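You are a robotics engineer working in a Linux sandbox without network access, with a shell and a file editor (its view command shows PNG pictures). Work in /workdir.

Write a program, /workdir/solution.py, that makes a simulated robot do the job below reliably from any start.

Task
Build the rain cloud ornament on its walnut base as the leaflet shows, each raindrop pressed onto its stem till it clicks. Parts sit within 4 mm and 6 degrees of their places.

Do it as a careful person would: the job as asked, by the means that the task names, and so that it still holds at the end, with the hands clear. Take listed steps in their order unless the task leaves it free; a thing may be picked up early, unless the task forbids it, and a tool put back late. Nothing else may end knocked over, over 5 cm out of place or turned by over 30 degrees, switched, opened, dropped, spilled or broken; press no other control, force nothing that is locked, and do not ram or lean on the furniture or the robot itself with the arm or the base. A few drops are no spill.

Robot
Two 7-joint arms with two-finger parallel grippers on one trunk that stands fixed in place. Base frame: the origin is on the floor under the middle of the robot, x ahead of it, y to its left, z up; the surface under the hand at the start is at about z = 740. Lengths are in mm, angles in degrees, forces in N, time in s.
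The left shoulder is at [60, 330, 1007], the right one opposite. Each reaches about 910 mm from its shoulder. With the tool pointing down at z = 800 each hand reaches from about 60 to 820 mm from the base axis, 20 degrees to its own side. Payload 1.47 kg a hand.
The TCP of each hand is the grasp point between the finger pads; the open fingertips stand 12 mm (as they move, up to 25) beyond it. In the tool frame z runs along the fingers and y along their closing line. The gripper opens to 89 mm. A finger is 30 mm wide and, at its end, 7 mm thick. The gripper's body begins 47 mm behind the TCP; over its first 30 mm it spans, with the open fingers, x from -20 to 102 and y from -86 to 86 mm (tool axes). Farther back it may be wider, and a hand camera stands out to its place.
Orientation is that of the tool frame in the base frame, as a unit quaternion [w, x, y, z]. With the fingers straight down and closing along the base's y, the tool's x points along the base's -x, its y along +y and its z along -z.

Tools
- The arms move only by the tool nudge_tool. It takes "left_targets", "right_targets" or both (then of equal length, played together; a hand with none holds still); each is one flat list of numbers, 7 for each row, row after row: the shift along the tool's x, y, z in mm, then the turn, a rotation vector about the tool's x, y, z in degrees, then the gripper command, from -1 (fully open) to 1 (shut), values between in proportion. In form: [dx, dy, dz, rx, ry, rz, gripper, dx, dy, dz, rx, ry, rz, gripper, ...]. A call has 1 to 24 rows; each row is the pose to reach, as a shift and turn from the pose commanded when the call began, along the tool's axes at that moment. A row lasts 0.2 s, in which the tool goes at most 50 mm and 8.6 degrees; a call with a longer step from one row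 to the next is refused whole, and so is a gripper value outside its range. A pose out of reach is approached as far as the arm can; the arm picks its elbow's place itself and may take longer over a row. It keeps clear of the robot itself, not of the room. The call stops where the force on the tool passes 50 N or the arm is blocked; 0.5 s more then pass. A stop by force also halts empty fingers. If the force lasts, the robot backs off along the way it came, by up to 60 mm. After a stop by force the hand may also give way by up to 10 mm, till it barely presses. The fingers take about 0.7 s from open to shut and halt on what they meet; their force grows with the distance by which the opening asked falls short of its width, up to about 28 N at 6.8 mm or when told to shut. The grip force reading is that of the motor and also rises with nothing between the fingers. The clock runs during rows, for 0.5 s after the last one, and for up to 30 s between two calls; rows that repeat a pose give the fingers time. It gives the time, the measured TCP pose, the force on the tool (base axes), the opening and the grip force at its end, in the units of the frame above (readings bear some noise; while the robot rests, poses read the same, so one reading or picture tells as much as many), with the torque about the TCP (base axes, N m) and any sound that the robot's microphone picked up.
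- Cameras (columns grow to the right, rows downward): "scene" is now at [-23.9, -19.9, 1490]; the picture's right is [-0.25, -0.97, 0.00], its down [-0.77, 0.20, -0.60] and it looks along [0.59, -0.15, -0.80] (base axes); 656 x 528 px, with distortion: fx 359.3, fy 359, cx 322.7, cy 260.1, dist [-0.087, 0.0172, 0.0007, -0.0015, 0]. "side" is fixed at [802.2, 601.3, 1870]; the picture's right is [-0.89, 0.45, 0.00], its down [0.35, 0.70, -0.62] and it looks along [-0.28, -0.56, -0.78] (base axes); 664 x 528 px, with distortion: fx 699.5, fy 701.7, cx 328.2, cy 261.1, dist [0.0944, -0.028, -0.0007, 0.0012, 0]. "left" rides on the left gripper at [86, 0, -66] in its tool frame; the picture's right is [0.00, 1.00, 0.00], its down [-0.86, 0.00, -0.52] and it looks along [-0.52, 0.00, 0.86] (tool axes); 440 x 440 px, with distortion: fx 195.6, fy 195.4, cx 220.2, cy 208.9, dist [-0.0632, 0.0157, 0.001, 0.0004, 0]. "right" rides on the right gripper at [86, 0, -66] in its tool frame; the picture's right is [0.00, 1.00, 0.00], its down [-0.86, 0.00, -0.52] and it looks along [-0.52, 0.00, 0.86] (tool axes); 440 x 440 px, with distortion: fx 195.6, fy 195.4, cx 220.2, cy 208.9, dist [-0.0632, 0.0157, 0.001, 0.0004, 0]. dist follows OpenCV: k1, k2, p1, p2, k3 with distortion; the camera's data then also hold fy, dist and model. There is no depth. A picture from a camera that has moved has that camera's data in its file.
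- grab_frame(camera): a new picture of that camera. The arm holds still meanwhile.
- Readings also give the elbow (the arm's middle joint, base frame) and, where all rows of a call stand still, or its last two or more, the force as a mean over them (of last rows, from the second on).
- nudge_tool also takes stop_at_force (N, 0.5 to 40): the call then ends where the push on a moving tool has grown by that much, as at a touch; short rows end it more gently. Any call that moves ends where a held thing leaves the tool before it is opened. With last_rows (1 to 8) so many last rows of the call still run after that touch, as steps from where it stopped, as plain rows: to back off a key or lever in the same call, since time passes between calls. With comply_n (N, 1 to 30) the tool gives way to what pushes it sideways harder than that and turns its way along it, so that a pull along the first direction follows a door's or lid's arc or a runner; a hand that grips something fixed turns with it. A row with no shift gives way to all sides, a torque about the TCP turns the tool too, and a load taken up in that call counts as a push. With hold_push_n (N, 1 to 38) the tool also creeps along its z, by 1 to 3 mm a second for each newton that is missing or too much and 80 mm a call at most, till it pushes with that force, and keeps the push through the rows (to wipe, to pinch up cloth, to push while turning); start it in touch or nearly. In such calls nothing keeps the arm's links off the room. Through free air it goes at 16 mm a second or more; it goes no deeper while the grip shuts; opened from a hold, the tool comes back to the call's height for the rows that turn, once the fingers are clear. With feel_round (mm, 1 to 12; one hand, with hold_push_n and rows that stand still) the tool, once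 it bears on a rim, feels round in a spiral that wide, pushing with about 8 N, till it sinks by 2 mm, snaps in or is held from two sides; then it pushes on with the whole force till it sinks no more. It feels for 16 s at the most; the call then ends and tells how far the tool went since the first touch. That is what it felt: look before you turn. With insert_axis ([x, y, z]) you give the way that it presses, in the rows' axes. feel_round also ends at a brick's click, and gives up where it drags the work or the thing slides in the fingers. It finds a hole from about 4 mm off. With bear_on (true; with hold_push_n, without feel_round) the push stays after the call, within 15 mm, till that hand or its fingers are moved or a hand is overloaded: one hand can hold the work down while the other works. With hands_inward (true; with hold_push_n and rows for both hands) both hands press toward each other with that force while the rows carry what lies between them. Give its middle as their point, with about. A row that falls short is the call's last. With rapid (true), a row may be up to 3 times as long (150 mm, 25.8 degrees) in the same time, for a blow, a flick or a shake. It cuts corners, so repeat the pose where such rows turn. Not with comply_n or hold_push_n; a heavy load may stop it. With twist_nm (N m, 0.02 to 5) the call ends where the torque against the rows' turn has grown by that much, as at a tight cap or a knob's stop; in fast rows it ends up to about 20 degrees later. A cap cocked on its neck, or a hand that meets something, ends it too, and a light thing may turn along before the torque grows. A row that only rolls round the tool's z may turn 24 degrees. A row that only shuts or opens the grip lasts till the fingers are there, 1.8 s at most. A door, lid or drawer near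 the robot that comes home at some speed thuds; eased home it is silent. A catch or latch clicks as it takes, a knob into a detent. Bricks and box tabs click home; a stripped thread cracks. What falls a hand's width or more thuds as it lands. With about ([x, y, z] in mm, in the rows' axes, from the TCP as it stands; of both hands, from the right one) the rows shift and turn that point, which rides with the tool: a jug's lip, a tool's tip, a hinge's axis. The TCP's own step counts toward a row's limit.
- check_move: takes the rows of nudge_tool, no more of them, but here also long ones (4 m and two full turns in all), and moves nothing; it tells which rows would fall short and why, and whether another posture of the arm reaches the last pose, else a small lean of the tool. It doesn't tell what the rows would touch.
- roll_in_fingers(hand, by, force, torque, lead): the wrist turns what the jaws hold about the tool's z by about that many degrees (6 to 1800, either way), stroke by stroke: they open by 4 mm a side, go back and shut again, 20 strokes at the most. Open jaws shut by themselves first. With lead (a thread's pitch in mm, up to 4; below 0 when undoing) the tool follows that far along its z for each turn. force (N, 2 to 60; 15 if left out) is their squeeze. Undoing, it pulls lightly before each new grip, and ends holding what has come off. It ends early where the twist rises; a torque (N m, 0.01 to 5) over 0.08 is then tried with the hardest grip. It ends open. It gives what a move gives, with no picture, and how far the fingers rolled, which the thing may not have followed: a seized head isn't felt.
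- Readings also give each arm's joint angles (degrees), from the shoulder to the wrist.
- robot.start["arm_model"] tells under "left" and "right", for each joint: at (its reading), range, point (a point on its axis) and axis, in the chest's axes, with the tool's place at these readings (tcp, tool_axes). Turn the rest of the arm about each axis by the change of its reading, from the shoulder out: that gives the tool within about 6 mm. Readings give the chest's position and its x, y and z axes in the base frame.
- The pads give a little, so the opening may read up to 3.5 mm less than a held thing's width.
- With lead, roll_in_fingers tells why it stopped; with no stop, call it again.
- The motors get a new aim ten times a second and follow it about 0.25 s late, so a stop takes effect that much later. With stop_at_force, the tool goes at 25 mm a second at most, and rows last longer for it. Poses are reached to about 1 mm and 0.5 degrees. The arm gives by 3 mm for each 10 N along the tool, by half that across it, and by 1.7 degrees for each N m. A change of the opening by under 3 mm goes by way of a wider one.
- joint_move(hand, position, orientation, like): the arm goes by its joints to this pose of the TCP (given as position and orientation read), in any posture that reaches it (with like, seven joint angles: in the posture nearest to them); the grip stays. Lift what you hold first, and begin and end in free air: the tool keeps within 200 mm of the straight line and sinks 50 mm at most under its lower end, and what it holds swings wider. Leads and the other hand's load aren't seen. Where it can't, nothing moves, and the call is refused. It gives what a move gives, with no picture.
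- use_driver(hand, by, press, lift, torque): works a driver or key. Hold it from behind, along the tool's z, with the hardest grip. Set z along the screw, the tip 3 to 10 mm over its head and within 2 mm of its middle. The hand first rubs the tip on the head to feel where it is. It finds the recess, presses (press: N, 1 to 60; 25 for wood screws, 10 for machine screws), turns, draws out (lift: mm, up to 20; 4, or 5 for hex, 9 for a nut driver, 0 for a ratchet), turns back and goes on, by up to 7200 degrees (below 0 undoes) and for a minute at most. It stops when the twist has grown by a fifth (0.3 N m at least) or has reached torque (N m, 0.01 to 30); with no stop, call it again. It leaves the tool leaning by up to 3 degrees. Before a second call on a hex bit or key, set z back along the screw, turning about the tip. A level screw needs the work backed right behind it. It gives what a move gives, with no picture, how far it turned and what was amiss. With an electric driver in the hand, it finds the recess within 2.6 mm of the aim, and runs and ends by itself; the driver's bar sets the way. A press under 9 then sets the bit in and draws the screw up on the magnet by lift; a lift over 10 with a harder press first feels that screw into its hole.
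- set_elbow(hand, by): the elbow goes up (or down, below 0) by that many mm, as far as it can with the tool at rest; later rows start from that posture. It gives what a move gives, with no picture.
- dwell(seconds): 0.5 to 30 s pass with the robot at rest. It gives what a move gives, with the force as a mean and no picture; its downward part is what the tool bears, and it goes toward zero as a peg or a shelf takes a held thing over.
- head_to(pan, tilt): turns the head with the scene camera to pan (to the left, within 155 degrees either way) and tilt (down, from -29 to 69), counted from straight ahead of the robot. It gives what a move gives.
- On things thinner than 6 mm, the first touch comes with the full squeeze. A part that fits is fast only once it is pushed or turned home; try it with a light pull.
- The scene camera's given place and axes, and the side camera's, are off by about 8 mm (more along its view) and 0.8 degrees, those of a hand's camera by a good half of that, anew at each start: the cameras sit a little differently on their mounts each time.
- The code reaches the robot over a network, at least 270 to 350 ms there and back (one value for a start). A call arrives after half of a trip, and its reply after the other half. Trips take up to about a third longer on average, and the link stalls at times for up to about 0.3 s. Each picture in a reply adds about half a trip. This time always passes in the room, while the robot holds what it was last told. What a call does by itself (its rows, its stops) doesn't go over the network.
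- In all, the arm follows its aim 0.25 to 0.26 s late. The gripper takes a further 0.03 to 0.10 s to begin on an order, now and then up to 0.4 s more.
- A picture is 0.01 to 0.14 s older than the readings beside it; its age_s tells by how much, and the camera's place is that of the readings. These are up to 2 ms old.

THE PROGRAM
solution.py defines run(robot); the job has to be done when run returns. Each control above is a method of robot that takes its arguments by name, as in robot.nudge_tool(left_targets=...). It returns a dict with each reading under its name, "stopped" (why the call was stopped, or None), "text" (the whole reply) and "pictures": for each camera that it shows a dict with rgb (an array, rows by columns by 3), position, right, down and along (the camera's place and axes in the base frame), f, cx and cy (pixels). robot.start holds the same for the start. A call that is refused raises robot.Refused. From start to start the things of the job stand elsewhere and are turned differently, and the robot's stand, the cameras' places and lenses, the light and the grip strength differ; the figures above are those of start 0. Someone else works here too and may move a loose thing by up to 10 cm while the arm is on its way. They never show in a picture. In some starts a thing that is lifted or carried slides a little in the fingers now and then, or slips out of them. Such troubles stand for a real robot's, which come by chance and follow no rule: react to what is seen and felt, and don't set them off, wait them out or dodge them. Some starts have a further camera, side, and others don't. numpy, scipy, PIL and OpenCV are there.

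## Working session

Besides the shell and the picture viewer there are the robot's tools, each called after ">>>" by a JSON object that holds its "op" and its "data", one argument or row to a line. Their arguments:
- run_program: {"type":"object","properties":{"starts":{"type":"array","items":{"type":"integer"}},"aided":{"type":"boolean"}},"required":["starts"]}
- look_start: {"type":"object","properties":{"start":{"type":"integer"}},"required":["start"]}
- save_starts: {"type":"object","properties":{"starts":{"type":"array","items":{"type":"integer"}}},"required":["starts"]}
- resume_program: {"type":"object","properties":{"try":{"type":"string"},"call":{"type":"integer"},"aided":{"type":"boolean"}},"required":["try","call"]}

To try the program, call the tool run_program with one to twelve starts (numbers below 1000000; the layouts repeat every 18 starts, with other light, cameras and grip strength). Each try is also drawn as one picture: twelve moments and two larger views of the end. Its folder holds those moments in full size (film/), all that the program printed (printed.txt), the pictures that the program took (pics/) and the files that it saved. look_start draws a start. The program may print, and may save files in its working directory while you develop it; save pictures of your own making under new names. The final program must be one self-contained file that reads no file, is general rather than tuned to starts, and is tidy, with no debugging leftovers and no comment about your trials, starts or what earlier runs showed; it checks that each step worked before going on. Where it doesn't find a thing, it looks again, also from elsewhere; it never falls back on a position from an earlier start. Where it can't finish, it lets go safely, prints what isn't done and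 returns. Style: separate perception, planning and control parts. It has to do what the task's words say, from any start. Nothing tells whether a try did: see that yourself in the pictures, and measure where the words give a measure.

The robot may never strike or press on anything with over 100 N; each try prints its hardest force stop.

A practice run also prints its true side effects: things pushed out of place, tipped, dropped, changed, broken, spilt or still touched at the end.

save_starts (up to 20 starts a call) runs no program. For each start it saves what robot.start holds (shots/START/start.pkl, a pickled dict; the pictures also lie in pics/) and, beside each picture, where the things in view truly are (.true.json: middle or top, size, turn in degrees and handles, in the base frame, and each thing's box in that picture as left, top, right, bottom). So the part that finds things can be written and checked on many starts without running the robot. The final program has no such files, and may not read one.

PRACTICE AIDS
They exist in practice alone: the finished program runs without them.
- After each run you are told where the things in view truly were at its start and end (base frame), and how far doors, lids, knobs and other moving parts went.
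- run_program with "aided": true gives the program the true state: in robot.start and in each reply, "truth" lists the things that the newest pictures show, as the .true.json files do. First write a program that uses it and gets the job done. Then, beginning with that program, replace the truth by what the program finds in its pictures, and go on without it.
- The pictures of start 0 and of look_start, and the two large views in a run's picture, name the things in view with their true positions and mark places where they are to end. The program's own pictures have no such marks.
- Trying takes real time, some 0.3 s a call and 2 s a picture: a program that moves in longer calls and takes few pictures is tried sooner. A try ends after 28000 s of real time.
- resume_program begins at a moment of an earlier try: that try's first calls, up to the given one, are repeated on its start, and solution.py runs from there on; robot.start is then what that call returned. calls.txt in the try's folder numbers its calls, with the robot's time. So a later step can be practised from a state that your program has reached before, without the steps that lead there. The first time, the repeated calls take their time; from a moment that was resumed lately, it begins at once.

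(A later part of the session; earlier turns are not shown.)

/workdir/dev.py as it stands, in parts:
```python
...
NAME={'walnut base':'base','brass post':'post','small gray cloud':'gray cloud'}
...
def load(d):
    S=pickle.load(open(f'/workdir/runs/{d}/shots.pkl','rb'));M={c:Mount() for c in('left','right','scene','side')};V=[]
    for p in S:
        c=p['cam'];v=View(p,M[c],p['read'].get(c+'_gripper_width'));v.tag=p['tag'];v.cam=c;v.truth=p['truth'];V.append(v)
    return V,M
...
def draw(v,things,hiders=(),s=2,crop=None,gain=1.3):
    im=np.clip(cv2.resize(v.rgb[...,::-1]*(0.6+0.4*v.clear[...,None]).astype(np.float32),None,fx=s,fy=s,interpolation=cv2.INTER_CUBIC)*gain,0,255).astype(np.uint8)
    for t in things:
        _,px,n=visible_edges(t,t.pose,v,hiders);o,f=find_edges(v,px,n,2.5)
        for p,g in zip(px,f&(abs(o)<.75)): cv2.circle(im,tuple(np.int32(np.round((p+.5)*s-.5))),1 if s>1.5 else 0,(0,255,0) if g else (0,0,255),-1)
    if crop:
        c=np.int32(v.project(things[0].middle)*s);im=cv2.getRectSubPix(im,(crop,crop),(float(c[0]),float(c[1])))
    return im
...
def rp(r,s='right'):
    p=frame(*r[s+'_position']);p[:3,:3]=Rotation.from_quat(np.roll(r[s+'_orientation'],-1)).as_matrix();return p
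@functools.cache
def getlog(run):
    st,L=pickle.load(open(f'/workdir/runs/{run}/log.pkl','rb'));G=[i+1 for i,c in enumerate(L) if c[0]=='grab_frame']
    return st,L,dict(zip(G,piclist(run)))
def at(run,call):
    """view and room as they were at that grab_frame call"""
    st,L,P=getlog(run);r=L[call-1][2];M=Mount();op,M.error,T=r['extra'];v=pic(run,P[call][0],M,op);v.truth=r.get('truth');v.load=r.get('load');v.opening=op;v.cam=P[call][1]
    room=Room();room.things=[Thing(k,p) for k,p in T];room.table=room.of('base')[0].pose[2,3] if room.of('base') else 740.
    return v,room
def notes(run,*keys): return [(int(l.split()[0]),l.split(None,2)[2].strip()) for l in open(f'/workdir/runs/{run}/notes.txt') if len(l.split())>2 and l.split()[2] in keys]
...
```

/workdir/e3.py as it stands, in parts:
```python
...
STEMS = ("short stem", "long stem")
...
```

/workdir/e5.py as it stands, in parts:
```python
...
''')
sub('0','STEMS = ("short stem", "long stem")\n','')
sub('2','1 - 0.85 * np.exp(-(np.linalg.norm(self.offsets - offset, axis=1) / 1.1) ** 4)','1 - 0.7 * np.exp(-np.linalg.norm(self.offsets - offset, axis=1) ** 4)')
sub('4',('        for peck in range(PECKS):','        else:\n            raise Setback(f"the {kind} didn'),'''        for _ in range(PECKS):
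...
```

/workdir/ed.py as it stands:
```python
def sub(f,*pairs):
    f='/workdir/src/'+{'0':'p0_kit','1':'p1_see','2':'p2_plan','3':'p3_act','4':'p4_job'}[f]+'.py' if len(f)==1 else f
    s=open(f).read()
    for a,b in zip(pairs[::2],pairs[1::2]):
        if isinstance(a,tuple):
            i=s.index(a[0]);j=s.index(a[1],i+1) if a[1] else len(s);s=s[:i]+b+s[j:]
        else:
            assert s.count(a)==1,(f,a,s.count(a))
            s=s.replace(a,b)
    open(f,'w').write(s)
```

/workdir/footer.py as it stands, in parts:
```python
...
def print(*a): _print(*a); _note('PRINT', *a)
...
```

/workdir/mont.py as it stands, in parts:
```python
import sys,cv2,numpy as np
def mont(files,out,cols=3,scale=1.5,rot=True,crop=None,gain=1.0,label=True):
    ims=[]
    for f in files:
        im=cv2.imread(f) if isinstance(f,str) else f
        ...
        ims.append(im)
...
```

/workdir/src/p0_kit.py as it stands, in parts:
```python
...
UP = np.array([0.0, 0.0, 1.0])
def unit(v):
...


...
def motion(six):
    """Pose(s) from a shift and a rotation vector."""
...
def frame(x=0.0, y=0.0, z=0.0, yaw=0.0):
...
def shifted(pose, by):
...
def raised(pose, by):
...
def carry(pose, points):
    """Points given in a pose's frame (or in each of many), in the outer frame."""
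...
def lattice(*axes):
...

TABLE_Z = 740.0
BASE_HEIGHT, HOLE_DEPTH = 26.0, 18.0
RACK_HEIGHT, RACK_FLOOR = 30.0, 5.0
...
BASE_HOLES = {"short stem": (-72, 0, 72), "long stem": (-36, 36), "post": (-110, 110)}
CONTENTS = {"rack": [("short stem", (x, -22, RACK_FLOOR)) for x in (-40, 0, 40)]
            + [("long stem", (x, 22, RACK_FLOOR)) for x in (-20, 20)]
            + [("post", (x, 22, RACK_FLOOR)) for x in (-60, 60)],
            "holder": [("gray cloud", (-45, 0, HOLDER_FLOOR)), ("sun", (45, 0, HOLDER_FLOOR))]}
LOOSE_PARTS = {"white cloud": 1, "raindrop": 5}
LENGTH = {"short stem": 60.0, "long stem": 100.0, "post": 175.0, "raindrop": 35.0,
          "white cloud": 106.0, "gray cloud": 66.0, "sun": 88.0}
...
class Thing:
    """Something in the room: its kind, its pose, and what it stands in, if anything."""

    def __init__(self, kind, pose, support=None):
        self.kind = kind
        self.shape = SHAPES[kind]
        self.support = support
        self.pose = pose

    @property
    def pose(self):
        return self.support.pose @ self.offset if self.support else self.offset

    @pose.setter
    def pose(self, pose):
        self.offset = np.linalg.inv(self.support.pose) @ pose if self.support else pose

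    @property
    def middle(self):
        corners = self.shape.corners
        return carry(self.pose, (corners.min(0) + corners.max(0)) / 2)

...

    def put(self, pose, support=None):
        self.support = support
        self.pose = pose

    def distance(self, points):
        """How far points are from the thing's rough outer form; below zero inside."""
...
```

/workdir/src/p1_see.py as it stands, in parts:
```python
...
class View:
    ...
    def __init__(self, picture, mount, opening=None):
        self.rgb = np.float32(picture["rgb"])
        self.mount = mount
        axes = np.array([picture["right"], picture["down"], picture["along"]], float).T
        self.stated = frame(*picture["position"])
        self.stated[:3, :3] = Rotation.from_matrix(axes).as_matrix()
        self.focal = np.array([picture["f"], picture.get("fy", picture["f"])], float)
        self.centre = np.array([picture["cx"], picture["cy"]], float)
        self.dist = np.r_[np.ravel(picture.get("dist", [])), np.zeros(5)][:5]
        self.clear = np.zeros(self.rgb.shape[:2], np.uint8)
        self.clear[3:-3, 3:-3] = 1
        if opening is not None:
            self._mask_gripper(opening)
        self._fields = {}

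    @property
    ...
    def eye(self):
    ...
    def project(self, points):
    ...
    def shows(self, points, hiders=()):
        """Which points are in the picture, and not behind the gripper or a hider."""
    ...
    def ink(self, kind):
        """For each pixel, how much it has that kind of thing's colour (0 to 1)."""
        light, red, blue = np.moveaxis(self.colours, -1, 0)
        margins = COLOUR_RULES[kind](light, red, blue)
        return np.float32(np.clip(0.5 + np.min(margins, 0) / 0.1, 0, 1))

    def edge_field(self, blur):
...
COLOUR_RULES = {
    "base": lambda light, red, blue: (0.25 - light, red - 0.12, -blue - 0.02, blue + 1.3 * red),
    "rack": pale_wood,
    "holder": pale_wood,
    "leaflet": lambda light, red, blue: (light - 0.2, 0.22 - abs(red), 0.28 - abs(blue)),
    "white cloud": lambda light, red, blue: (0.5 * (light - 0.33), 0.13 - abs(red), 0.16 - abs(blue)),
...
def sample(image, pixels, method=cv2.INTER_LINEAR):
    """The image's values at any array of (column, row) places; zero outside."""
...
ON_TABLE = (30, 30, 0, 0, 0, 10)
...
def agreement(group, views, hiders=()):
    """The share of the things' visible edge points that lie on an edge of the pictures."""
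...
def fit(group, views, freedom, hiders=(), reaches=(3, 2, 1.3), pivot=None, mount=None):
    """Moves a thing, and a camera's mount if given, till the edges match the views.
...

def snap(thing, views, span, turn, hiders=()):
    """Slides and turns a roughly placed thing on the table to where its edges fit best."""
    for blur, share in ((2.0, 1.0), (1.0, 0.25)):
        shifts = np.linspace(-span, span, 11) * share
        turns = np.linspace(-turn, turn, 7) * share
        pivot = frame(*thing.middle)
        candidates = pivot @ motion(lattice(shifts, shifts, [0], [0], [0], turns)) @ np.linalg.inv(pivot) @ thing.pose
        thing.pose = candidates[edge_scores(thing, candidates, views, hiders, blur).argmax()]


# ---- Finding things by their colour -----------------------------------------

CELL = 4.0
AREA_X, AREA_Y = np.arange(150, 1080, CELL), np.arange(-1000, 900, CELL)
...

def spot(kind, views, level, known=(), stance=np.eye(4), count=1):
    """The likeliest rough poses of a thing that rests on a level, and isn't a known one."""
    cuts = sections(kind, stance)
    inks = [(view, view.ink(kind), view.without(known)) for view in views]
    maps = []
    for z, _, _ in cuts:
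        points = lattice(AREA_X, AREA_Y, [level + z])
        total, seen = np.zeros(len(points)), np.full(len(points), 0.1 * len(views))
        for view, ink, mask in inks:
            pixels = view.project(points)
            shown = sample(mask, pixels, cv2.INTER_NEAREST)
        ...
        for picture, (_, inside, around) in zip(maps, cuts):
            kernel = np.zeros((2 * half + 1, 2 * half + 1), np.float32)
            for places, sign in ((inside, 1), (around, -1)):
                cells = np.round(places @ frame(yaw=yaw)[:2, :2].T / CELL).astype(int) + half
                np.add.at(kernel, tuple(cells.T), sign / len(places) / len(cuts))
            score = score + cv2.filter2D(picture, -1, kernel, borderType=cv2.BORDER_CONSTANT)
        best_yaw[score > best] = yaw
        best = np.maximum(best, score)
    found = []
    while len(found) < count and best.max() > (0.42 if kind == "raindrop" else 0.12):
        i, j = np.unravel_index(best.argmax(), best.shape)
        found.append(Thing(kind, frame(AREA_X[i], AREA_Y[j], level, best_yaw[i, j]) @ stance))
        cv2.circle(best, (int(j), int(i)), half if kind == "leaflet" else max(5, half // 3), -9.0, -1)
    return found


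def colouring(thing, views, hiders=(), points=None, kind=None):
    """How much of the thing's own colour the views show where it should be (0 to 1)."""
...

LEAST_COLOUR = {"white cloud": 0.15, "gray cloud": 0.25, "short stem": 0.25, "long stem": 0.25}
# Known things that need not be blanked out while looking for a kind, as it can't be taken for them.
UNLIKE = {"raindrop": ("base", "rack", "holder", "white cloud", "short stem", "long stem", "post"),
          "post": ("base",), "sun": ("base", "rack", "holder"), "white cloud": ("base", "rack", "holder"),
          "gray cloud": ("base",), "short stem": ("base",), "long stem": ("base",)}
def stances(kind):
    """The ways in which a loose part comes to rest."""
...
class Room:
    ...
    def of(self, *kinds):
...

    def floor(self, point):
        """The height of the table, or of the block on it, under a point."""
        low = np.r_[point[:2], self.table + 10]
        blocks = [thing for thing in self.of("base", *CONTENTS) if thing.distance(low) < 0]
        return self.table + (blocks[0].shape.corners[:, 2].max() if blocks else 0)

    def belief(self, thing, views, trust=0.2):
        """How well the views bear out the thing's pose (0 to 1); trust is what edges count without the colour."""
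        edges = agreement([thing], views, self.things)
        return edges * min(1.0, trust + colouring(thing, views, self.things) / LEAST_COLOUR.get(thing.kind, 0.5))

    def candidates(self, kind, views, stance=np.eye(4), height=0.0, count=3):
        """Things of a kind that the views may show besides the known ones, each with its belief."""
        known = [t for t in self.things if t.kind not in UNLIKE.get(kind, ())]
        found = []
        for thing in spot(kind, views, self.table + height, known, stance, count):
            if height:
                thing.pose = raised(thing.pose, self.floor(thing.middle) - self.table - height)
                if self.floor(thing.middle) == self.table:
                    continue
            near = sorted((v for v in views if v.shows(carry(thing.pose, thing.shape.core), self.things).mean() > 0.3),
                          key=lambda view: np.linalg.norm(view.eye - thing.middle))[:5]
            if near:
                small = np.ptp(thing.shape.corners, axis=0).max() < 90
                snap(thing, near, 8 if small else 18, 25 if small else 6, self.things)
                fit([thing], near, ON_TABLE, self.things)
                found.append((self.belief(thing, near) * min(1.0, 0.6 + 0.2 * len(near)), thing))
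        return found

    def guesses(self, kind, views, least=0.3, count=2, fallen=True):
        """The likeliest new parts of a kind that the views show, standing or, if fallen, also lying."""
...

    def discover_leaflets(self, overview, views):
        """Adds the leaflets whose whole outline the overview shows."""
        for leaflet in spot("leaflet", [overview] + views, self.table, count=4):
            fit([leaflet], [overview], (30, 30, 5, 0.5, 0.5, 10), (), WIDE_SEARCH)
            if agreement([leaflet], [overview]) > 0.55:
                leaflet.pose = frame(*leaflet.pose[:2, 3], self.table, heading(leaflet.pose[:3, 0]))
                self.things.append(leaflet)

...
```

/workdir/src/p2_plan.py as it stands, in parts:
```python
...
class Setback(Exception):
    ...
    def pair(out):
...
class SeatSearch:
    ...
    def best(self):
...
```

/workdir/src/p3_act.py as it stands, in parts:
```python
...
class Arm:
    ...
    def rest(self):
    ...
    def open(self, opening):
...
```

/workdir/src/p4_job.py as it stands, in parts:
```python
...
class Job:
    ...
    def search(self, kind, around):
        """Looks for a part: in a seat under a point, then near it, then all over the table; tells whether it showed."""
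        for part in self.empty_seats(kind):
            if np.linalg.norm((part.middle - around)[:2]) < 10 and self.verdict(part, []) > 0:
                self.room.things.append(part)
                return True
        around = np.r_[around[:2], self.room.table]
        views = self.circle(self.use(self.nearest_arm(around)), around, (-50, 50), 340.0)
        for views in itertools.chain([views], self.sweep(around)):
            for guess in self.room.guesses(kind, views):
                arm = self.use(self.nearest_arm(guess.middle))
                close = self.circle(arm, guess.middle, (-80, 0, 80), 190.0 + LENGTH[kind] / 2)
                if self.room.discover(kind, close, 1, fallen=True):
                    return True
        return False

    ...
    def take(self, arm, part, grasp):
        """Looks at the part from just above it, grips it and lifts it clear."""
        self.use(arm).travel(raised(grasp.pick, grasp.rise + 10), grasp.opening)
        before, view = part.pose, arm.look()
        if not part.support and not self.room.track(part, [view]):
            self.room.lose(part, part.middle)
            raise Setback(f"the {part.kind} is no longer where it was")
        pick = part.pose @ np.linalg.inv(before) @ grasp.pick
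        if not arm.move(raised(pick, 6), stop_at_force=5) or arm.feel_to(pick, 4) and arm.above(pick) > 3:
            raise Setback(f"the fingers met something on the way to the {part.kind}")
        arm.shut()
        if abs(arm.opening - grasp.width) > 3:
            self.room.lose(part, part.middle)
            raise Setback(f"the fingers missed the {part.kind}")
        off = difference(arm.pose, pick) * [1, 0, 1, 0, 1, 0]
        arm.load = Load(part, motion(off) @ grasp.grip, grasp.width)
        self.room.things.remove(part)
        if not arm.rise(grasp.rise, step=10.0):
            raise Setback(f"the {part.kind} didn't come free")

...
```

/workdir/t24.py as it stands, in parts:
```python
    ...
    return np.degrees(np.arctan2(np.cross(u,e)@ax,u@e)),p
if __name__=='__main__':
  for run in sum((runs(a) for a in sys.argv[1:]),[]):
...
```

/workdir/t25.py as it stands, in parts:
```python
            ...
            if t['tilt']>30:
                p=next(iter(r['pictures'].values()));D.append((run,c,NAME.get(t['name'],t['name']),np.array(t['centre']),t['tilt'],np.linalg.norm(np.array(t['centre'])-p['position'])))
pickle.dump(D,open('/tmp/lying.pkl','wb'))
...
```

View /tmp/a.png

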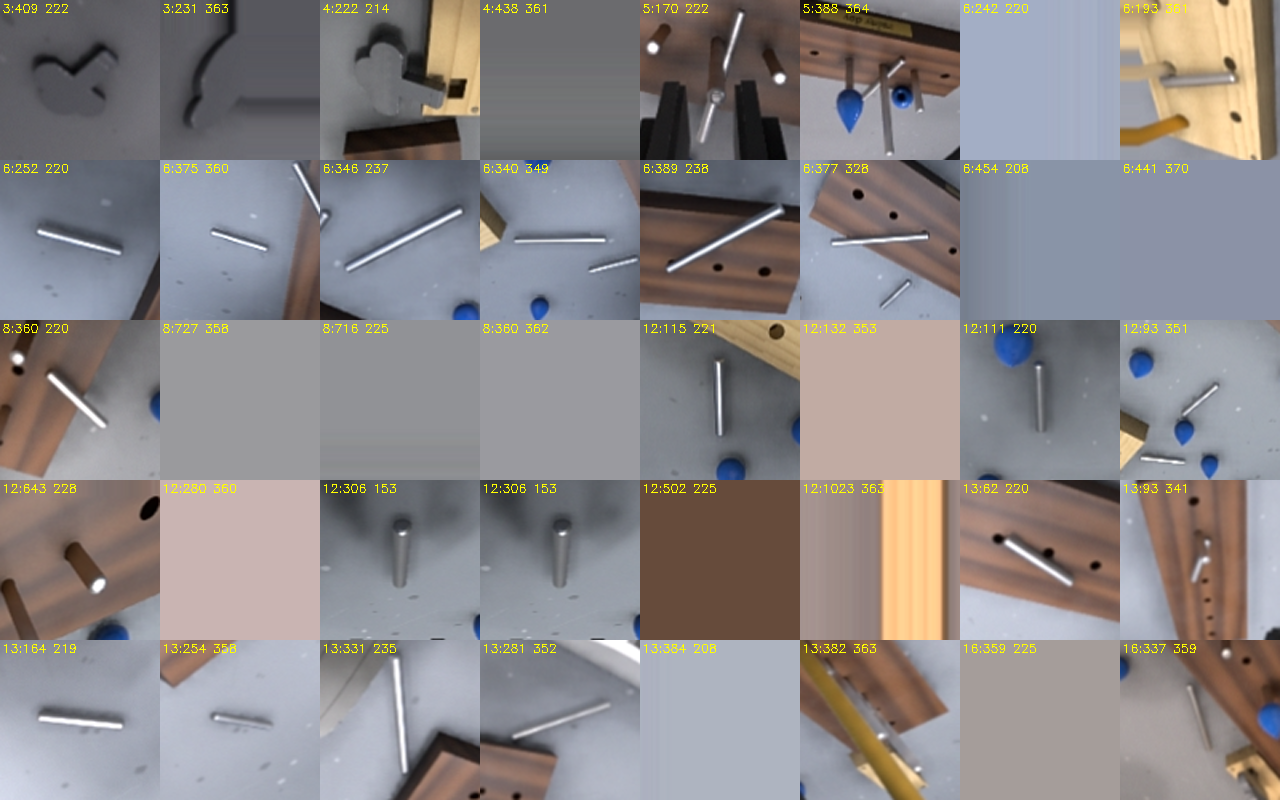

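```bash
cd /workdir && cat > t26.py <<'E'
"""groups of search views -> /workdir/groups.pkl: (run, kind, calls, close, truths)"""
from dev import *
out=[]
for run in sum((runs(a) for a in sys.argv[1:]),[]):
    st,L,P=getlog(run);N=notes(run,'SEARCH','FOUND')
    for (a,la),(b,lb) in zip(N,N[1:]):
        if not(la.startswith('SEARCH') and lb.startswith('FOUND')): continue
        kind=la[7:la.index('[')].strip();G=[]
        for c in [c for c in P if a<c<=b]:
            p=next(iter(L[c-1][2]['pictures'].values()));d=unit(np.array(p['along'])-.14*np.array(p['down']));s=(755-p['position'][2])/d[2];t=p['position']+s*d
            if G and np.linalg.norm(G[-1][-1][1]-t)<45 and abs(G[-1][-1][2]-s)<70 and len(G[-1])<3: G[-1].append((c,t,s))
            else: G.append([(c,t,s)])
        for i,g in enumerate(G):
            if len(g)<2: continue
            T={tuple(t['centre']):t['tilt'] for t in L[g[-1][0]-1][2]['truth']+L[g[0][0]-1][2]['truth'] if NAME.get(t['name'],t['name'])==kind and t['tilt']>30}
            out.append((run,kind,[x[0] for x in g],len(g)==3,T,g[0][1]))
pickle.dump(out,open('groups.pkl','wb'))
print(collections.Counter((o[1],o[3],any(np.linalg.norm((t-o[5])[:2])<(60 if o[3] else 230) for t in o[4])) for o in out))
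E
python t26.py 012
cat > t27.py <<'E'
from dev import *
import multiprocessing as mp
G=pickle.load(open('groups.pkl','rb'));pat=sys.argv[1];neg=int(sys.argv[2]) if len(sys.argv)>2 else 0
SV=functools.cache(survey)
def setup(g):
    V=[at(g[0],c) for c in g[2]];room=V[-1][1];S=SV(g[0]);room.clutter=S[0].clutter;room.first_views=S[2]
    room.things=[t for t in room.things if t.upright or t.kind=='leaflet']
    return room,[v for v,_ in V]
def one(g):
    run,kind,calls,close,T,tg=g;room,V=setup(g);t0=time.time();B={}
    f=room.candidates
    def cand(*a):
        r=f(*a);B.update({t:b for b,t in r});return r
    room.candidates=cand
    r=room.guesses(kind,V,0.2,3)
    e=lambda t:min([np.linalg.norm(t.middle-x) for x in T],default=999)
    return f"{run[9:]}:{calls[0]} {kind[:5]} {'C' if close else 'f'} "+' '.join(f'{B[t]:.2f}'+(f'*{e(t):.0f}' if e(t)<25 else str(np.int32(t.middle[:2])).replace(' ','_')) for t in r if e(t)<25 or B[t]>.3)
if __name__=='__main__':
    pos=lambda o:any(np.linalg.norm((t-o[5])[:2])<(60 if o[3] else 230) for t in o[4])
    S=[g for g in G if re.search(pat,g[1]) and pos(g)] if not neg else [g for g in G if re.search(pat,g[1]) and not pos(g) and g[3]][::neg]
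    cv2.setNumThreads(1)
    with mp.Pool(2) as p: R=p.map(one,S,chunksize=4)
    print(len(R),*[r for r in R if not neg or '[' in r],sep=' | ')
E
time OMP_NUM_THREADS=1 python t27.py stem
```

```text
Counter({('gray cloud', False, False): 79, ('long stem', True, False): 64, ('post', False, False): 62, ('long stem', False, False): 55, ('short stem', False, False): 48, ('short stem', True, False): 29, ('post', True, False): 26, ('short stem', True, True): 26, ('gray cloud', True, False): 21, ('gray cloud', False, True): 19, ('long stem', True, True): 19, ('gray cloud', True, True): 18, ('short stem', False, True): 18, ('long stem', False, True): 14, ('post', True, True): 13, ('raindrop', False, True): 11, ('raindrop', True, True): 10, ('post', False, True): 10, ('raindrop', True, False): 8, ('raindrop', False, False): 7, ('sun', False, True): 6, ('sun', True, True): 5})
77 | 5:117 long  f 0.53*5 0.45[202_558] 0.44[641_402] | 5:121 long  C 0.65*1 | 5:127 long  C 0.49*1 0.40[671_764] 0.33[658_460] | 5:133 long  f 0.57*2 | 5:137 long  C 0.50[674_756] 0.47*1 0.40[657_607] | 5:177 long  C 0.43*3 | 5:183 long  f 0.65*2 0.55[651_439] | 5:187 long  f 0.58*1 | 5:191 long  C 0.51*1 0.50[650_432] 0.35[151_451] | 5:209 long  C 0.53[225_870] 0.50[642_502] 0.38*1 | 5:222 long  C 0.50[677_775] 0.39*1 0.35[661_452] | 5:278 long  C 0.47[224_855] 0.39[153_454] 0.39*1 | 5:303 long  C 0.48[202_895] 0.42*1 0.31[642_711] | 5:316 long  C 0.46[650_429] 0.39[651_454] 0.37*1 | 6:50 short f 0.39[581_330] 0.32[591_361] | 6:70 short f 0.37[569_329] | 6:110 short f 0.52[513_447] 0.42[208_280] | 6:173 short f 0.57*1 0.47[570_336] 0.31[518_431] | 6:178 short C 0.42[688_686] 0.40[694_675] 0.39[151_474] | 6:198 short C 0.49*2 0.45[691_699] 0.34[696_678] | 6:215 short f 0.48*1 0.41[513_414] 0.35[518_443]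 | 6:219 short C 0.43[656_446] 0.38[683_655] | 6:236 short f 0.37*12 | 6:240 short C 0.53[181_440] 0.50[183_766] 0.46*2 | 6:250 short C 0.48[693_354] 0.47[178_428] | 6:338 long  f 0.76[514_491] 0.69*3 | 6:342 long  C 0.81*5 0.46[509_467] | 6:375 long  f 0.70*2 0.51[175_755] 0.47[486_-86] | 6:385 long  C 0.65[524_757] 0.59*3 0.48[169_441] | 8:51 short C 0.39[_535_-181] 0.31[814_314] 0.29*9 | 8:57 short f 0.45[_533_-175] 0.40*1 | 8:61 short C 0.41*8 0.40[496_398] 0.31[811_309] | 8:67 short C 0.33*8 | 8:73 short f 0.51[_504_-159] 0.49*3 0.48[_528_-164] | 8:77 short C 0.55[_210_-495] 0.42*8 | 8:83 short C 0.32[_533_-172] 0.31*9 | 8:89 short f 0.39*8 0.33[_535_-167] | 8:93 short C 0.65[513_417] 0.49[500_391] 0.37*4 | 8:175 short C 0.55[513_374] 0.50*1 0.33[817_311] | 8:206 short f 0.50*3 0.48[_531_-165] 0.41[523_443] | 8:210 short C 0.39*1 | 8:216 short C 0.58[827_317] 0.40*1 | 8:222 short f 0.40*12 | 8:226 short C 0.71[504_470] 0.55[507_518] 0.46*2 | 8:288 short C 0.60[504_410] 0.48*1 0.32[514_358] | 8:376 long  C 0.42*1 0.34[182_388] | 8:392 long  C 0.46*1 0.31[181_386] | 8:408 long  C 0.37*1 0.32[177_389] | 12:50 short f 0.60[570_514] 0.35[567_388] 0.34*1 | 12:91 short f 0.33[231_364] | 12:103 short f 0.49*3 0.49*3 0.33[574_406] | 12:107 short C 0.48*3 0.46[229_360] | 12:113 short C 0.71*4 0.62[750_350] 0.60[739_301] | 12:136 short C 0.61*3 0.51*3 | 12:168 short C 0.45*3 0.39[732_259] 0.34[742_306] | 12:174 short C 0.43[698_374] 0.41*3 | 12:192 short f 0.50[575_662] 0.49*14 0.47*16 | 12:206 short C 0.58*3 | 12:287 short f 0.79*2 | 13:50 short C 0.80[671_292] 0.66*1 | 13:56 short f 0.66*1 0.45[627_696] 0.34[221_745] | 13:60 short C 0.66[501_540] 0.49*1 | 13:93 short f 0.68*1 0.41[514_509] 0.39[519_502] | 13:97 short C 0.71[500_622] 0.49[509_550] 0.49*1 | 13:160 short C 0.74*2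 0.71*5 0.53[143_486] | 13:281 long  f 0.65[504_430] 0.57*3 | 13:305 long  f 0.75[503_444] 0.72*3 0.54[513_424] | 13:317 long  C 0.59*17 0.52[572_289] | 13:323 long  f 0.50*11 | 13:327 long  C 0.70*1 0.45[502_603] | 16:112 long  f 0.70[672_276] 0.47[183_427] 0.44[170_439] | 16:130 long  f 0.64*2 0.61*19 0.48[_547_-287] | 16:134 long  C 0.48[650_524] 0.29*6 | 16:140 long  C  | 16:146 long  f  | 16:150 long  f 0.41[710_691] 0.39[660_465] | 16:251 long  f 0.42[209_599] 0.41[202_589] 0.38[577_323]
real	1m23.791s
user	2m39.489s
sys	0m2.731s
```

```bash
cd /workdir && cat > e6.py <<'E'
from ed import sub
sub('0','LENGTH = {"short','STEMS = ("short stem", "long stem")\nLENGTH = {"short',"TABLE_Z = 740.0\n","TABLE_Z, TABLE_X = 740.0, (185.0, 965.0)\n")
sub('1',('def snap','# ---- Finding things'),'''def gleam_scores(stem, candidates, views, hiders=(), blur=1.0):
    """Like edge_scores, for a lying stem: its edges are faint, but a gleam runs along it from end to end."""
    length = LENGTH[stem.kind]
    aside = 8 * stem.pose[:3, :3].T @ unit(np.cross(stem.pose[:3, 2], UP))
    spans = [(2, length / 3), (length / 3, 2 * length / 3), (2 * length / 3, length - 2), (-10, -3),
             (length + 3, length + 10), (0, length), (0, length)]
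    strips = np.array([np.outer(np.linspace(*span, 8), UP) for span in spans])
    strips[-2:] += np.array([[aside], [-aside]])
    points = strips.reshape(-1, 3)
    total, count = 0, 0.5
    for view in views:
        shown = view.shows(carry(stem.pose, points), [t for t in hiders if t is not stem])
        seen = shown * sample(cv2.GaussianBlur(view.ink(stem.kind), (0, 0), blur), view.project(carry(candidates, points)))
        total = total + seen.reshape(len(candidates), len(spans), -1).sum(2)
        count = count + shown.reshape(len(spans), -1).sum(1)
    along, beyond, beside = np.split(total / count, [3, 5], axis=1)
    return (along.mean(1) + along.min(1)) / 2 - 0.7 * beyond.max(1) - 0.5 * beside.mean(1)


def snap(thing, views, span, turn, hiders=()):
    """Slides and turns a roughly placed thing on the table to where it fits the views best."""
    scores = gleam_scores if thing.kind in STEMS else edge_scores
    for blur, share in ((2.0, 1.0), (1.0, 0.25)):
        shifts = np.linspace(-span, span, 11) * share
        turns = np.linspace(-turn, turn, 7) * share
        pivot = frame(*thing.middle)
        candidates = pivot @ motion(lattice(shifts, shifts, [0], [0], [0], turns)) @ np.linalg.inv(pivot) @ thing.pose
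        thing.pose = candidates[scores(thing, candidates, views, hiders, blur).argmax()]
    if thing.kind not in STEMS:
        fit([thing], views, ON_TABLE, hiders)


''',"""                snap(thing, near, 8 if small else 18, 25 if small else 6, self.things)
                fit([thing], near, ON_TABLE, self.things)
""","""                snap(thing, near, *((8, 10) if kind in STEMS else (8, 25) if small else (18, 6)), self.things)
""",'''        edges = agreement([thing], views, self.things)
''','''        if thing.kind in STEMS:
            return gleam_scores(thing, thing.pose[None], views, self.things)[0]
        edges = agreement([thing], views, self.things)
''',', "short stem": 0.25, "long stem": 0.25}','}',
'''        light, red, blue = np.moveaxis(self.colours, -1, 0)
        margins = COLOUR_RULES[kind](light, red, blue)
        return np.float32(np.clip(0.5 + np.min(margins, 0) / 0.1, 0, 1))
''','''        if kind not in self._inks:
            margins = COLOUR_RULES[kind](*np.moveaxis(self.colours, -1, 0))
            self._inks[kind] = np.float32(np.clip(0.5 + np.min(margins, 0) / 0.1, 0, 1))
        return self._inks[kind]
''','''        self._fields = {}
''','''        self._inks, self._fields = {}, {}
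''',
'''def spot(kind, views, level, known=(), stance=np.eye(4), count=1):
    """The likeliest rough poses of a thing that rests on a level, and isn't a known one."""
''','''def spot(kind, views, level, known=(), stance=np.eye(4), count=1, area=True):
    """The likeliest rough poses of a thing that rests on a level, within an area, and isn't a known one."""
''','''    found = []
    while len(found) < count and''','''    found, best = [], np.where(area, best, -9.0)
    while len(found) < count and''',
('    def floor','    def belief'),'''    def floors(self):
        """A map of how far above the table a part would rest; below zero where none is looked for."""
        ground = lattice(AREA_X, AREA_Y, [self.table + 10])
        heights = np.where((ground[:, 0] > TABLE_X[0] + 20) & (ground[:, 0] < TABLE_X[1] - 20), 0.0, -1.0)
        for thing in self.of("base", "leaflet", *CONTENTS):
            heights[thing.distance(ground) < 0] = -1 if thing.kind == "leaflet" else thing.shape.corners[:, 2].max()
        if self.clutter:
            heights[self.clutter.distance(ground) < 15] = -1
        return heights.reshape(len(AREA_X), len(AREA_Y))

''',('        for thing in spot(kind, views, self.table + height','            near = sorted'),'''        floors = self.floors()
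        for thing in spot(kind, views, self.table + height, known, stance, count, floors > 0 if height else floors == 0):
            floor = floors[tuple(np.int32(np.round((thing.middle[:2] - [AREA_X[0], AREA_Y[0]]) / CELL)))]
            thing.pose = raised(thing.pose, floor - height)
''')
E
python e6.py; time OMP_NUM_THREADS=1 python t27.py stem;  OMP_NUM_THREADS=1 python t27.py stem 2
```

```text
77 | 5:117 long  f 0.85*2 0.32[_409_-102] | 5:121 long  C 0.88*2 | 5:127 long  C 0.91*1 0.34[659_469] | 5:133 long  f 0.85*1 | 5:137 long  C 0.91*2 | 5:177 long  C 0.88*1 | 5:183 long  f 0.89*1 | 5:187 long  f 0.85*1 | 5:191 long  C 0.91*1 | 5:209 long  C 0.91*1 | 5:222 long  C 0.91*1 0.36[661_461] | 5:278 long  C 0.91*1 | 5:303 long  C 0.93*1 | 5:316 long  C 0.91*1 | 6:50 short f  | 6:70 short f  | 6:110 short f 0.86*2 0.31[205_289] | 6:173 short f 0.59*2 | 6:178 short C 0.94*1 | 6:198 short C 0.94*0 | 6:215 short f 0.80*2 | 6:219 short C 0.94*1 0.31[683_666] | 6:236 short f 0.91*1 | 6:240 short C 0.95*1 | 6:250 short C 0.94*1 | 6:338 long  f 0.78*3 0.46[_481_-110] | 6:342 long  C 0.88*0 | 6:375 long  f 0.88*1 0.49[_481_-113] | 6:385 long  C 0.91*1 0.50[_481_-114] | 8:51 short C 0.87*2 0.31[_518_-171] | 8:57 short f 0.83*2 | 8:61 short C 0.90*1 0.38[_516_-166] | 8:67 short C 0.93*1 0.40[_518_-167] | 8:73 short f 0.78*2 0.58[_520_-161] | 8:77 short C 0.91*1 0.38[_521_-169] | 8:83 short C 0.92*1 | 8:89 short f 0.92*1 0.32[_528_-158] | 8:93 short C 0.91*2 0.40[_516_-166] | 8:175 short C 0.89*1 0.37[_520_-166] 0.35[818_318] | 8:206 short f 0.77*1 0.58[_522_-161] | 8:210 short C 0.90*1 0.37[_521_-167] | 8:216 short C 0.90*1 | 8:222 short f 0.91*2 0.32[_532_-158] | 8:226 short C 0.88*1 0.37[_519_-166] | 8:288 short C 0.89*1 0.39[511_365] 0.37[_520_-166] | 8:376 long  C 0.89*1 0.41[_514_-121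] 0.35[_536_-157] | 8:392 long  C 0.88*1 0.32[_536_-157] | 8:408 long  C 0.89*2 0.39[_534_-161] | 12:50 short f 0.81*1 0.47[257_354] | 12:91 short f 0.78*1 0.77*2 0.31[_726_-589] | 12:103 short f 0.84*2 0.81*1 0.37[_665_-373] | 12:107 short C 0.88*3 0.86*2 | 12:113 short C 0.95*1 0.69*1 0.34[744_322] | 12:136 short C 0.95*1 0.80*1 | 12:168 short C 0.94*1 0.45[748_324] | 12:174 short C 0.94*1 0.40[_607_-369] | 12:192 short f 0.80*1 0.47[_608_-370] | 12:206 short C 0.95*1 0.36[_574_-370] | 12:287 short f 0.96*1 | 13:50 short C 0.90*2 | 13:56 short f 0.84*1 0.32[624_746] | 13:60 short C 0.92*2 | 13:93 short f 0.86*1 0.60*1 0.45[209_259] | 13:97 short C 0.92*1 0.56*2 | 13:160 short C 0.88*1 0.83*3 | 13:281 long  f 0.91*1 | 13:305 long  f 0.52*2 0.35[439_-95] | 13:317 long  C 0.74*2 | 13:323 long  f 0.83*2 0.30[440_-92] | 13:327 long  C 0.76*1 | 16:112 long  f 0.44*5 | 16:130 long  f 0.78*3 | 16:134 long  C 0.90*2 | 16:140 long  C 0.92*1 | 16:146 long  f  | 16:150 long  f 0.69*1 0.31[695_705] | 16:251 long  f 0.37*5 0.33[_523_-379]
47 | 5:295 long  C 0.41[819_285] | 6:379 long  C 0.81*1 0.51[_481_-112] | 8:198 short C 0.32[536_172] | 8:248 short C 0.31[555_344] | 8:360 long  C 0.51[_544_-162] 0.32[_524_-168] | 8:382 long  C 0.53[_545_-162] 0.47[835_321] | 8:420 long  C 0.50[_544_-162] 0.33[_524_-169] | 8:464 long  C 0.31[495_706] | 8:484 long  C 0.33[723_110] | 8:525 long  C 0.50[_544_-162] 0.49[834_322] 0.30[_520_-168] | 8:572 long  C 0.49[_543_-162] 0.48[836_321] 0.31[_520_-169] | 12:360 long  C 0.41[733__-2] 0.39[719__54] | 12:416 long  C 0.42[749__52] | 12:548 long  C 0.38[576_845] 0.32[778__38] | 13:126 short C 0.46[622_719] | 13:221 short C 0.33[699_379] 0.31[713_404] | 13:292 long  C 0.49[799_262] | 13:310 long  C 0.34[725_126] | 16:224 long  C 0.32[_537_-262]
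real	1m58.882s
user	3m42.681s
sys	0m6.486s
```

```bash
cd /workdir && OMP_NUM_THREADS=1 python t27.py 'gray|sun|post|rain'
```

```text
92 | 0:269 raind f 0.90*0 | 0:273 raind C 0.96*1 | 1:116 sun f 0.66*1 0.30[_630_-403] | 1:120 sun C 0.80*1 | 1:130 sun f 0.73*1 | 1:134 sun C 0.79*1 0.24*22 | 1:144 sun f 0.69*1 | 1:148 sun C 0.79*1 | 1:158 sun f 0.76*1 | 1:162 sun C 0.78*1 | 2:91 sun f 0.32[_527_-465] | 3:135 post f 0.79*2 | 3:147 post f 0.76*1 0.60[557_-29] | 3:151 post C 0.68*1 | 3:251 gray  f 0.70*1 | 3:255 gray  C 0.24*6 | 3:261 gray  f 0.66*2 0.34[259_938] 0.31[_540_-185] | 3:265 gray  C 0.35[_628_-217] | 3:308 gray  C  | 3:357 gray  f 0.67*2 | 3:361 gray  C 0.33[_630_-231] | 3:367 gray  f 0.73[568_829] 0.65*2 0.35[_533_-267] | 3:371 gray  C 0.34[_630_-235] 0.33[_626_-223] 0.29*3 | 3:409 gray  C  | 3:458 gray  f 0.72*1 | 3:462 gray  C 0.33[699_-91] | 3:468 gray  f 0.63*2 0.50[636_818] 0.46[_529_-172] | 3:472 gray  C  | 3:504 gray  C  | 3:561 gray  f 0.67*1 | 3:565 gray  C 0.36[_630_-239] 0.30[_684_-135] | 3:571 gray  f 0.66*2 0.41[_568_-373] 0.39[559_817] | 3:575 gray  C 0.33[_596_-359] 0.32[_628_-228] 0.31[_630_-188] | 3:611 gray  C 0.31[_595_-359] | 3:662 gray  f 0.65*1 | 3:666 gray  C 0.30[700_-83] 0.30[_634_-232] | 3:672 gray  f 0.67*2 0.60[557_384] 0.43[_540_-172] | 3:676 gray  C 0.34[_631_-228] | 4:49 post f 0.66[_593_-151] 0.41*2 | 4:53 post C 0.59*2 0.35[_594_-146] | 4:59 post C 0.51*1 | 4:65 post f 0.71*2 0.58[_590_-112] | 4:69 post C 0.52*1 0.39[_599_-137] | 4:79 post C 0.53*2 | 4:85 post C 0.64*2 | 4:148 sun f 0.75*1 | 4:152 sun C 0.81*1 | 4:186 gray  f 0.36*12 0.31[_580_-171] | 4:190 gray  f 0.58[473_-83] 0.37[_603_-332] 0.35[_518_-240] | 4:200 gray  f 0.32[496_-75] | 4:222 gray  C 0.35[558_-63] 0.32[478_-79] | 4:272 gray  f 0.40[_507_-132] 0.38[186_284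] | 4:284 gray  f 0.59[474_-82] 0.50*13 0.42[_602_-330] | 4:314 gray  C 0.47[789_317] 0.40[536_-76] 0.36[519__11] | 4:339 gray  f 0.46[185_297] | 4:351 gray  f 0.60[474_-82] 0.41[_602_-330] 0.31[_522_-248] | 4:385 gray  C 0.37[557_-63] | 4:410 gray  f  | 4:429 gray  f 0.53[475_-81] 0.51*13 0.40[_599_-336] | 4:459 gray  C 0.36[558_-63] 0.33[525_-19] 0.32[219_380] | 5:345 raind f 0.92*1 | 5:349 raind C 0.90*1 | 5:417 raind f 1.00*2 | 5:423 raind C 0.94*1 0.66*14 | 6:431 post f 0.85[651_-54] 0.67[654_-48] 0.60[_707_-155] | 6:435 post C 0.68*15 0.42[654_-48] | 6:468 post f 0.85*15 0.61[653_-51] | 6:472 post C 0.72*15 0.50[652_-49] | 8:646 post f 0.45*1 | 8:650 post C 0.52*1 | 8:656 post f 0.52*25 | 8:660 post C 0.57*1 | 8:670 post C 0.54*1 | 8:684 post f 0.62*2 0.35[_575_-380] 0.31[_530_-366] | 8:688 post C 0.60*0 | 11:152 raind f 0.98*1 | 11:156 raind C 0.94*1 | 11:266 raind f 0.96*1 | 11:270 raind C 0.97*1 | 11:279 raind f 0.94*1 | 11:283 raind C 0.93*1 | 11:292 raind f 0.97*1 | 11:296 raind C 0.97*1 | 11:305 raind f 0.95*1 | 11:309 raind C 0.95*1 | 13:376 post C 0.71*1 | 13:382 post f 0.79*1 | 16:298 raind f 0.85*1 | 16:302 raind C 0.94*1 | 16:371 raind f 0.99[585_-70] 0.81*11 | 16:408 raind f 0.96*1 0.90*1 | 16:414 raind C 0.97*1 0.91*1
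```

```bash
cd /workdir && cat > e7.py <<'E'
from ed import sub
sub('0','STEMS = ("short stem", "long stem")\n','','''    def put(self''','''    @property
    def lying_rod(self):
        return self.kind in BASE_HOLES and not self.upright

    def put(self''')
sub('1',('def gleam_scores','# ---- Finding things'),'''def gleam_scores(part, candidates, views, hiders=(), blur=1.0):
    """Like edge_scores, for a lying rod: its edges are faint, but a gleam runs along it from end to end."""
    length = LENGTH[part.kind]
    aside = 10 * part.pose[:3, :3].T @ unit(np.cross(part.pose[:3, 2], UP))
    spans = [(2, length / 3), (length / 3, 2 * length / 3), (2 * length / 3, length - 2), (-10, -3),
             (length + 3, length + 10), (0, length), (0, length)]
    strips = np.array([np.outer(np.linspace(*span, 8), UP) for span in spans])
    strips[-2:] += np.array([[aside], [-aside]])
    points = strips.reshape(-1, 3)
    total, count = 0, 0.5
    for view in views:
        shown = view.shows(carry(part.pose, points), [t for t in hiders if t is not part])
        seen = sample(cv2.GaussianBlur(view.ink(part.kind), (0, 0), blur), view.project(carry(candidates, points)))
        total = total + (shown * seen).reshape(len(candidates), len(spans), -1).sum(2)
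        count = count + shown.reshape(len(spans), -1).sum(1)
    along, beyond, beside = np.split(total / count, [3, 5], axis=1)
    return (along.mean(1) + along.min(1)) / 2 - 0.7 * beyond.max(1) - 0.5 * beside.mean(1)


def snap(thing, views, freedom, hiders=()):
    """Moves a roughly placed thing, by up to its freedom, to where it fits the views best."""
    scores = gleam_scores if thing.lying_rod else edge_scores
    moves = np.vstack([np.zeros(6), np.random.default_rng(0).uniform(-1, 1, (800, 6)) * freedom])
    for blur, share in ((2.0, 1.0), (2.0, 0.4), (1.0, 0.2), (1.0, 0.1)):
        pivot = frame(*thing.middle)
        candidates = pivot @ motion(moves * share) @ np.linalg.inv(pivot) @ thing.pose
        thing.pose = candidates[scores(thing, candidates, views, hiders, blur).argmax()]
    if not thing.lying_rod:
        fit([thing], views, freedom, hiders)


''',"        if thing.kind in STEMS:\n","        if thing.lying_rod:\n",
('    def candidates','    def discover_leaflets'),'''    def settle(self, thing, views, leaning=False):
        """Fits a roughly placed thing to the nearest views that show it; gives the belief in it."""
        near = sorted((v for v in views if v.shows(carry(thing.pose, thing.shape.core), self.things).mean() > 0.3),
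                      key=lambda view: np.linalg.norm(view.eye - thing.middle))[:5]
        if not near:
            return 0.0
        size = np.ptp(thing.shape.corners, axis=0).max()
        span, turn = 8 if size < 90 or thing.shape.round else 18, 25 if size < 90 else 8
        snap(thing, near, (span, span, 14 * leaning, 22 * leaning, 22 * leaning, turn), self.things)
        return self.belief(thing, near) * min(1.0, 0.6 + 0.2 * len(near))

    def candidates(self, kind, views, stance=np.eye(4), height=0.0, count=3):
        """Things of a kind that the views may show on the table, or at a height on a block, each with its belief."""
        known = [t for t in self.things if t.kind not in UNLIKE.get(kind, ())]
        floors = self.floors()
        found = spot(kind, views, self.table + height, known, stance, count, floors > 0 if height else floors == 0)
        for thing in found:
            cell = np.round((thing.middle[:2] - [AREA_X[0], AREA_Y[0]]) / CELL).astype(int)
            thing.pose = raised(thing.pose, floors[tuple(cell)] - height)
        return [(self.settle(thing, views), thing) for thing in found]

    def likeliest(self, candidates, least, count):
        """The candidates with the most belief that don't clash with each other or with known things."""
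        kept = []
        for belief, thing in sorted(candidates, key=lambda pair: -pair[0]):
            if belief > least and all(t.distance(thing.middle) > 1 for t in self.things + kept):
                kept.append(thing)
        return kept[:count]

    def discover(self, kind, views, count):
        """Adds up to so many standing parts of a kind that the views surely show."""
        self.things += self.likeliest(self.candidates(kind, views, count=count + 2), 0.6, count)

    def guesses(self, kind, views, count=2):
        """The likeliest new parts of a kind that the views show, however they may have come to rest."""
        rests = itertools.product(stances(kind), (0, BASE_HEIGHT))
        return self.likeliest([pair for rest in rests for pair in self.candidates(kind, views, *rest, 4)], 0.33, count)

    def confirm(self, guess, views):
        """Adds a guessed part if close views bear it out, resting or leaning on something; tells whether they do."""
        parts = [guess] + [part for part in self.guesses(guess.kind, views) if guess.distance(part.middle) < 50]
        found = [(self.settle(part, views), part) for part in parts]
        if len(views) > 1:
            twins = [Thing(part.kind, shifted(part.pose, (self.table + 20 - part.middle[2]) * UP)) for part in parts]
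            found += [(self.settle(twin, views, leaning=True) - 0.1, twin) for twin in twins]
        found = self.likeliest(found, 0.55, 1)
        self.things += found
        return bool(found)

''')
sub('4',"if self.room.discover(kind, close, 1, fallen=True):","if self.room.confirm(guess, close):",
"if not part.support and not self.room.track","if not (part.support or part.lying_rod) and not self.room.track")
sub('t27.py',('    f=room.candidates','    e=lambda'),'''    f=room.settle
    def cand(t,*a,**k):
        B[t]=f(t,*a,**k);return B[t]
    room.settle=cand
    if close:
        prev=[h for h in G if h[0]==run and h[1]==kind and not h[3] and h[2][0]<calls[0]][-1:]
        gs=[t for h in prev for t in room.guesses(kind,setup(h)[1],4) if np.linalg.norm((t.middle-tg)[:2])<70]
        if not gs: return ''
        r=room.things[-1:] if room.confirm(gs[0],V) else []
    else: r=room.guesses(kind,V,3)
''',"f'*{e(t):.0f}' if","f'*{e(t):.0f}'+(f'z{t.middle[2]:.0f}' if close else '') if","if not neg or '[' in r]","if r and (not neg or '[' in r)]")
E
python e7.py; time OMP_NUM_THREADS=1 python t27.py 'gray|sun|post|rain';OMP_NUM_THREADS=1 python t27.py '.' 1
```

```text
92 | 0:269 raind f 0.90*0 | 0:273 raind C 0.96*1z750 | 1:116 sun f 0.67*1 | 1:120 sun C 0.80*1z745 | 1:130 sun f 0.73*1 | 1:134 sun C 0.79*1z745 | 1:144 sun f 0.69*1 | 1:148 sun C 0.79*1z745 | 1:158 sun f 0.76*1 | 1:162 sun C 0.79*1z745 | 2:91 sun f  | 3:135 post f 0.55*2 | 3:147 post f 0.62*4 | 3:151 post C 0.88*1z746 | 3:251 gray  f 0.74*1 | 3:255 gray  C 0.56*1z746 | 3:261 gray  f 0.67*2 0.35[_540_-184] | 3:265 gray  C  | 3:308 gray  C 0.59*1z746 | 3:357 gray  f 0.67*2 | 3:361 gray  C 0.58*1z746 | 3:367 gray  f 0.65*2 0.52[557_833] 0.34[_533_-267] | 3:371 gray  C  | 3:409 gray  C  | 3:458 gray  f 0.70*1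 | 3:462 gray  C 0.56*1z746 | 3:468 gray  f 0.61*1 0.48[637_829] 0.43[_538_-182] | 3:472 gray  C  | 3:504 gray  C  | 3:561 gray  f 0.67*1 | 3:565 gray  C 0.55*1z746 | 3:571 gray  f 0.66*2 0.40[_568_-373] 0.36[567_841] | 3:575 gray  C  | 3:611 gray  C 0.57*1z746 | 3:662 gray  f 0.67*1 | 3:666 gray  C 0.55*1z746 | 3:672 gray  f 0.66*2 0.41[555_359] 0.41[_532_-266] | 3:676 gray  C  | 4:49 post f 0.72*3 | 4:53 post C 0.89*2z772 | 4:59 post C 0.87*2z772 | 4:65 post f 0.61*2 | 4:69 post C 0.88*2z772 | 4:79 post C 0.87*2z772 | 4:85 post C 0.87*2z772 | 4:148 sun f 0.75*1 | 4:152 sun C 0.81*1z746 | 4:186 gray  f  | 4:190 gray  f 0.57[473_-84] 0.40[_602_-329] | 4:200 gray  f 0.33[495_-75] | 4:222 gray  C  | 4:272 gray  f 0.40[_507_-132] 0.34[186_293] | 4:284 gray  f 0.60[474_-82] 0.47*13 0.39[_599_-335] | 4:314 gray  C  | 4:339 gray  f 0.44[185_297] | 4:351 gray  f 0.61[475_-82] 0.41[_602_-330] | 4:385 gray  C  | 4:410 gray  f  | 4:429 gray  f 0.55[475_-81] 0.39[_599_-337] | 4:459 gray  C  | 5:345 raind f 0.93*1 | 5:349 raind C 0.91*1z776 | 5:417 raind f 1.00*2 | 5:423 raind C 0.95*1z750 | 6:431 post f 0.90*15 | 6:435 post C 0.75*15z745 | 6:468 post f 0.92*15 | 6:472 post C 0.82*8z752 | 8:646 post f 0.64*1 | 8:650 post C 0.89*1z745 | 8:656 post f 0.71*1 | 8:660 post C 0.92*1z745 | 8:684 post f 0.66*2 | 8:688 post C 0.82*1z745 | 11:152 raind f 0.98*1 | 11:156 raind C 0.94*1z750 | 11:266 raind f 0.96*1 | 11:270 raind C 0.97*1z750 | 11:279 raind f 0.94*1 | 11:283 raind C 0.94*1z750 | 11:292 raind f 0.97*1 | 11:296 raind C 0.97*1z750 | 11:305 raind f 0.95*1 | 11:309 raind C 0.95*1z750 | 13:382 post f 0.78*1 | 16:298 raind f 0.85*1 | 16:302 raind C 0.94*1z750 | 16:371 raind f 0.99[585_-70] 0.81*11 | 16:408 raind f 0.96*1 0.90*1 | 16:414 raind C 0.97*1z750
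Still running in the background as job /tmp/bash_jobs.1000/f57d0c24d724 (pid 5562).
real	4m8.108s
user	7m50.421s
sys	0m12.197s
```

```bash
cd /workdir && kill -- -$(cat /tmp/bash_jobs.1000/f57d0c24d724/pid); cat > t28.py <<'E'
import sys;sys.argv=['','x']
from t27 import *
ims=[]
for run,c,p in(('012_start3',265,(456,-696)),('012_start4',222,(580,-414))):
    g=next(g for g in G if g[0]==run and g[2][0]==c);room,V=setup(g);best=[]
    for yaw in range(0,360,30):
        t=Thing('gray cloud',frame(*p,room.table+14*(run[-1]=='4'),yaw)@stances('gray cloud')[0]);room.settle(t,V,run[-1]=='4');best.append((agreement([t],V,room.things),colouring(t,V,room.things),t))
    best.sort(key=lambda b:-b[0]);print([(round(a,2),round(b,2)) for a,b,_ in best[:5]],best[0][2].middle)
    ims+=[draw(v,[best[0][2]],room.things,3,300) for v in V]
cv2.imwrite('/tmp/a.png',np.vstack([np.hstack(ims[:3]),np.hstack(ims[3:])]))
import cProfile,pstats
pr=cProfile.Profile();pr.enable();room.guesses('gray cloud',V);room.guesses('post',V);pr.disable();pstats.Stats(pr).sort_stats('cumtime').print_stats(12)
E
OMP_NUM_THREADS=1 python t28.py | cut -c1-130 | grep -v "^$"
```

```text
[(np.float64(0.53), np.float32(0.34)), (np.float64(0.53), np.float32(0.34)), (np.float64(0.51), np.float32(0.38)), (np.float64(0.3
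[(np.float64(0.69), np.float32(0.09)), (np.float64(0.44), np.float32(0.2)), (np.float64(0.41), np.float32(0.18)), (np.float64(0.4)
         223955 function calls in 3.397 seconds
   Ordered by: cumulative time
   List reduced from 269 to 12 due to restriction <12>
   ncalls  tottime  percall  cumtime  percall filename:lineno(function)
        2    0.000    0.000    3.397    1.699 <string>:849(guesses)
        4    0.000    0.000    3.394    0.848 <string>:827(candidates)
        4    0.014    0.003    1.588    0.397 <string>:799(floors)
       60    0.342    0.006    1.261    0.021 <string>:327(distance)
        4    0.058    0.015    1.130    0.282 <string>:681(spot)
      204    0.947    0.005    0.947    0.005 {filter2D}
    22376    0.899    0.000    0.899    0.000 {method 'reduce' of 'numpy.ufunc' objects}
    10405    0.004    0.000    0.813    0.000 {method 'max' of 'numpy.ndarray' objects}
        8    0.000    0.000    0.675    0.084 <string>:816(settle)
        8    0.005    0.001    0.554    0.069 <string>:642(snap)
      104    0.003    0.000    0.380    0.004 <string>:516(visible_edges)
```

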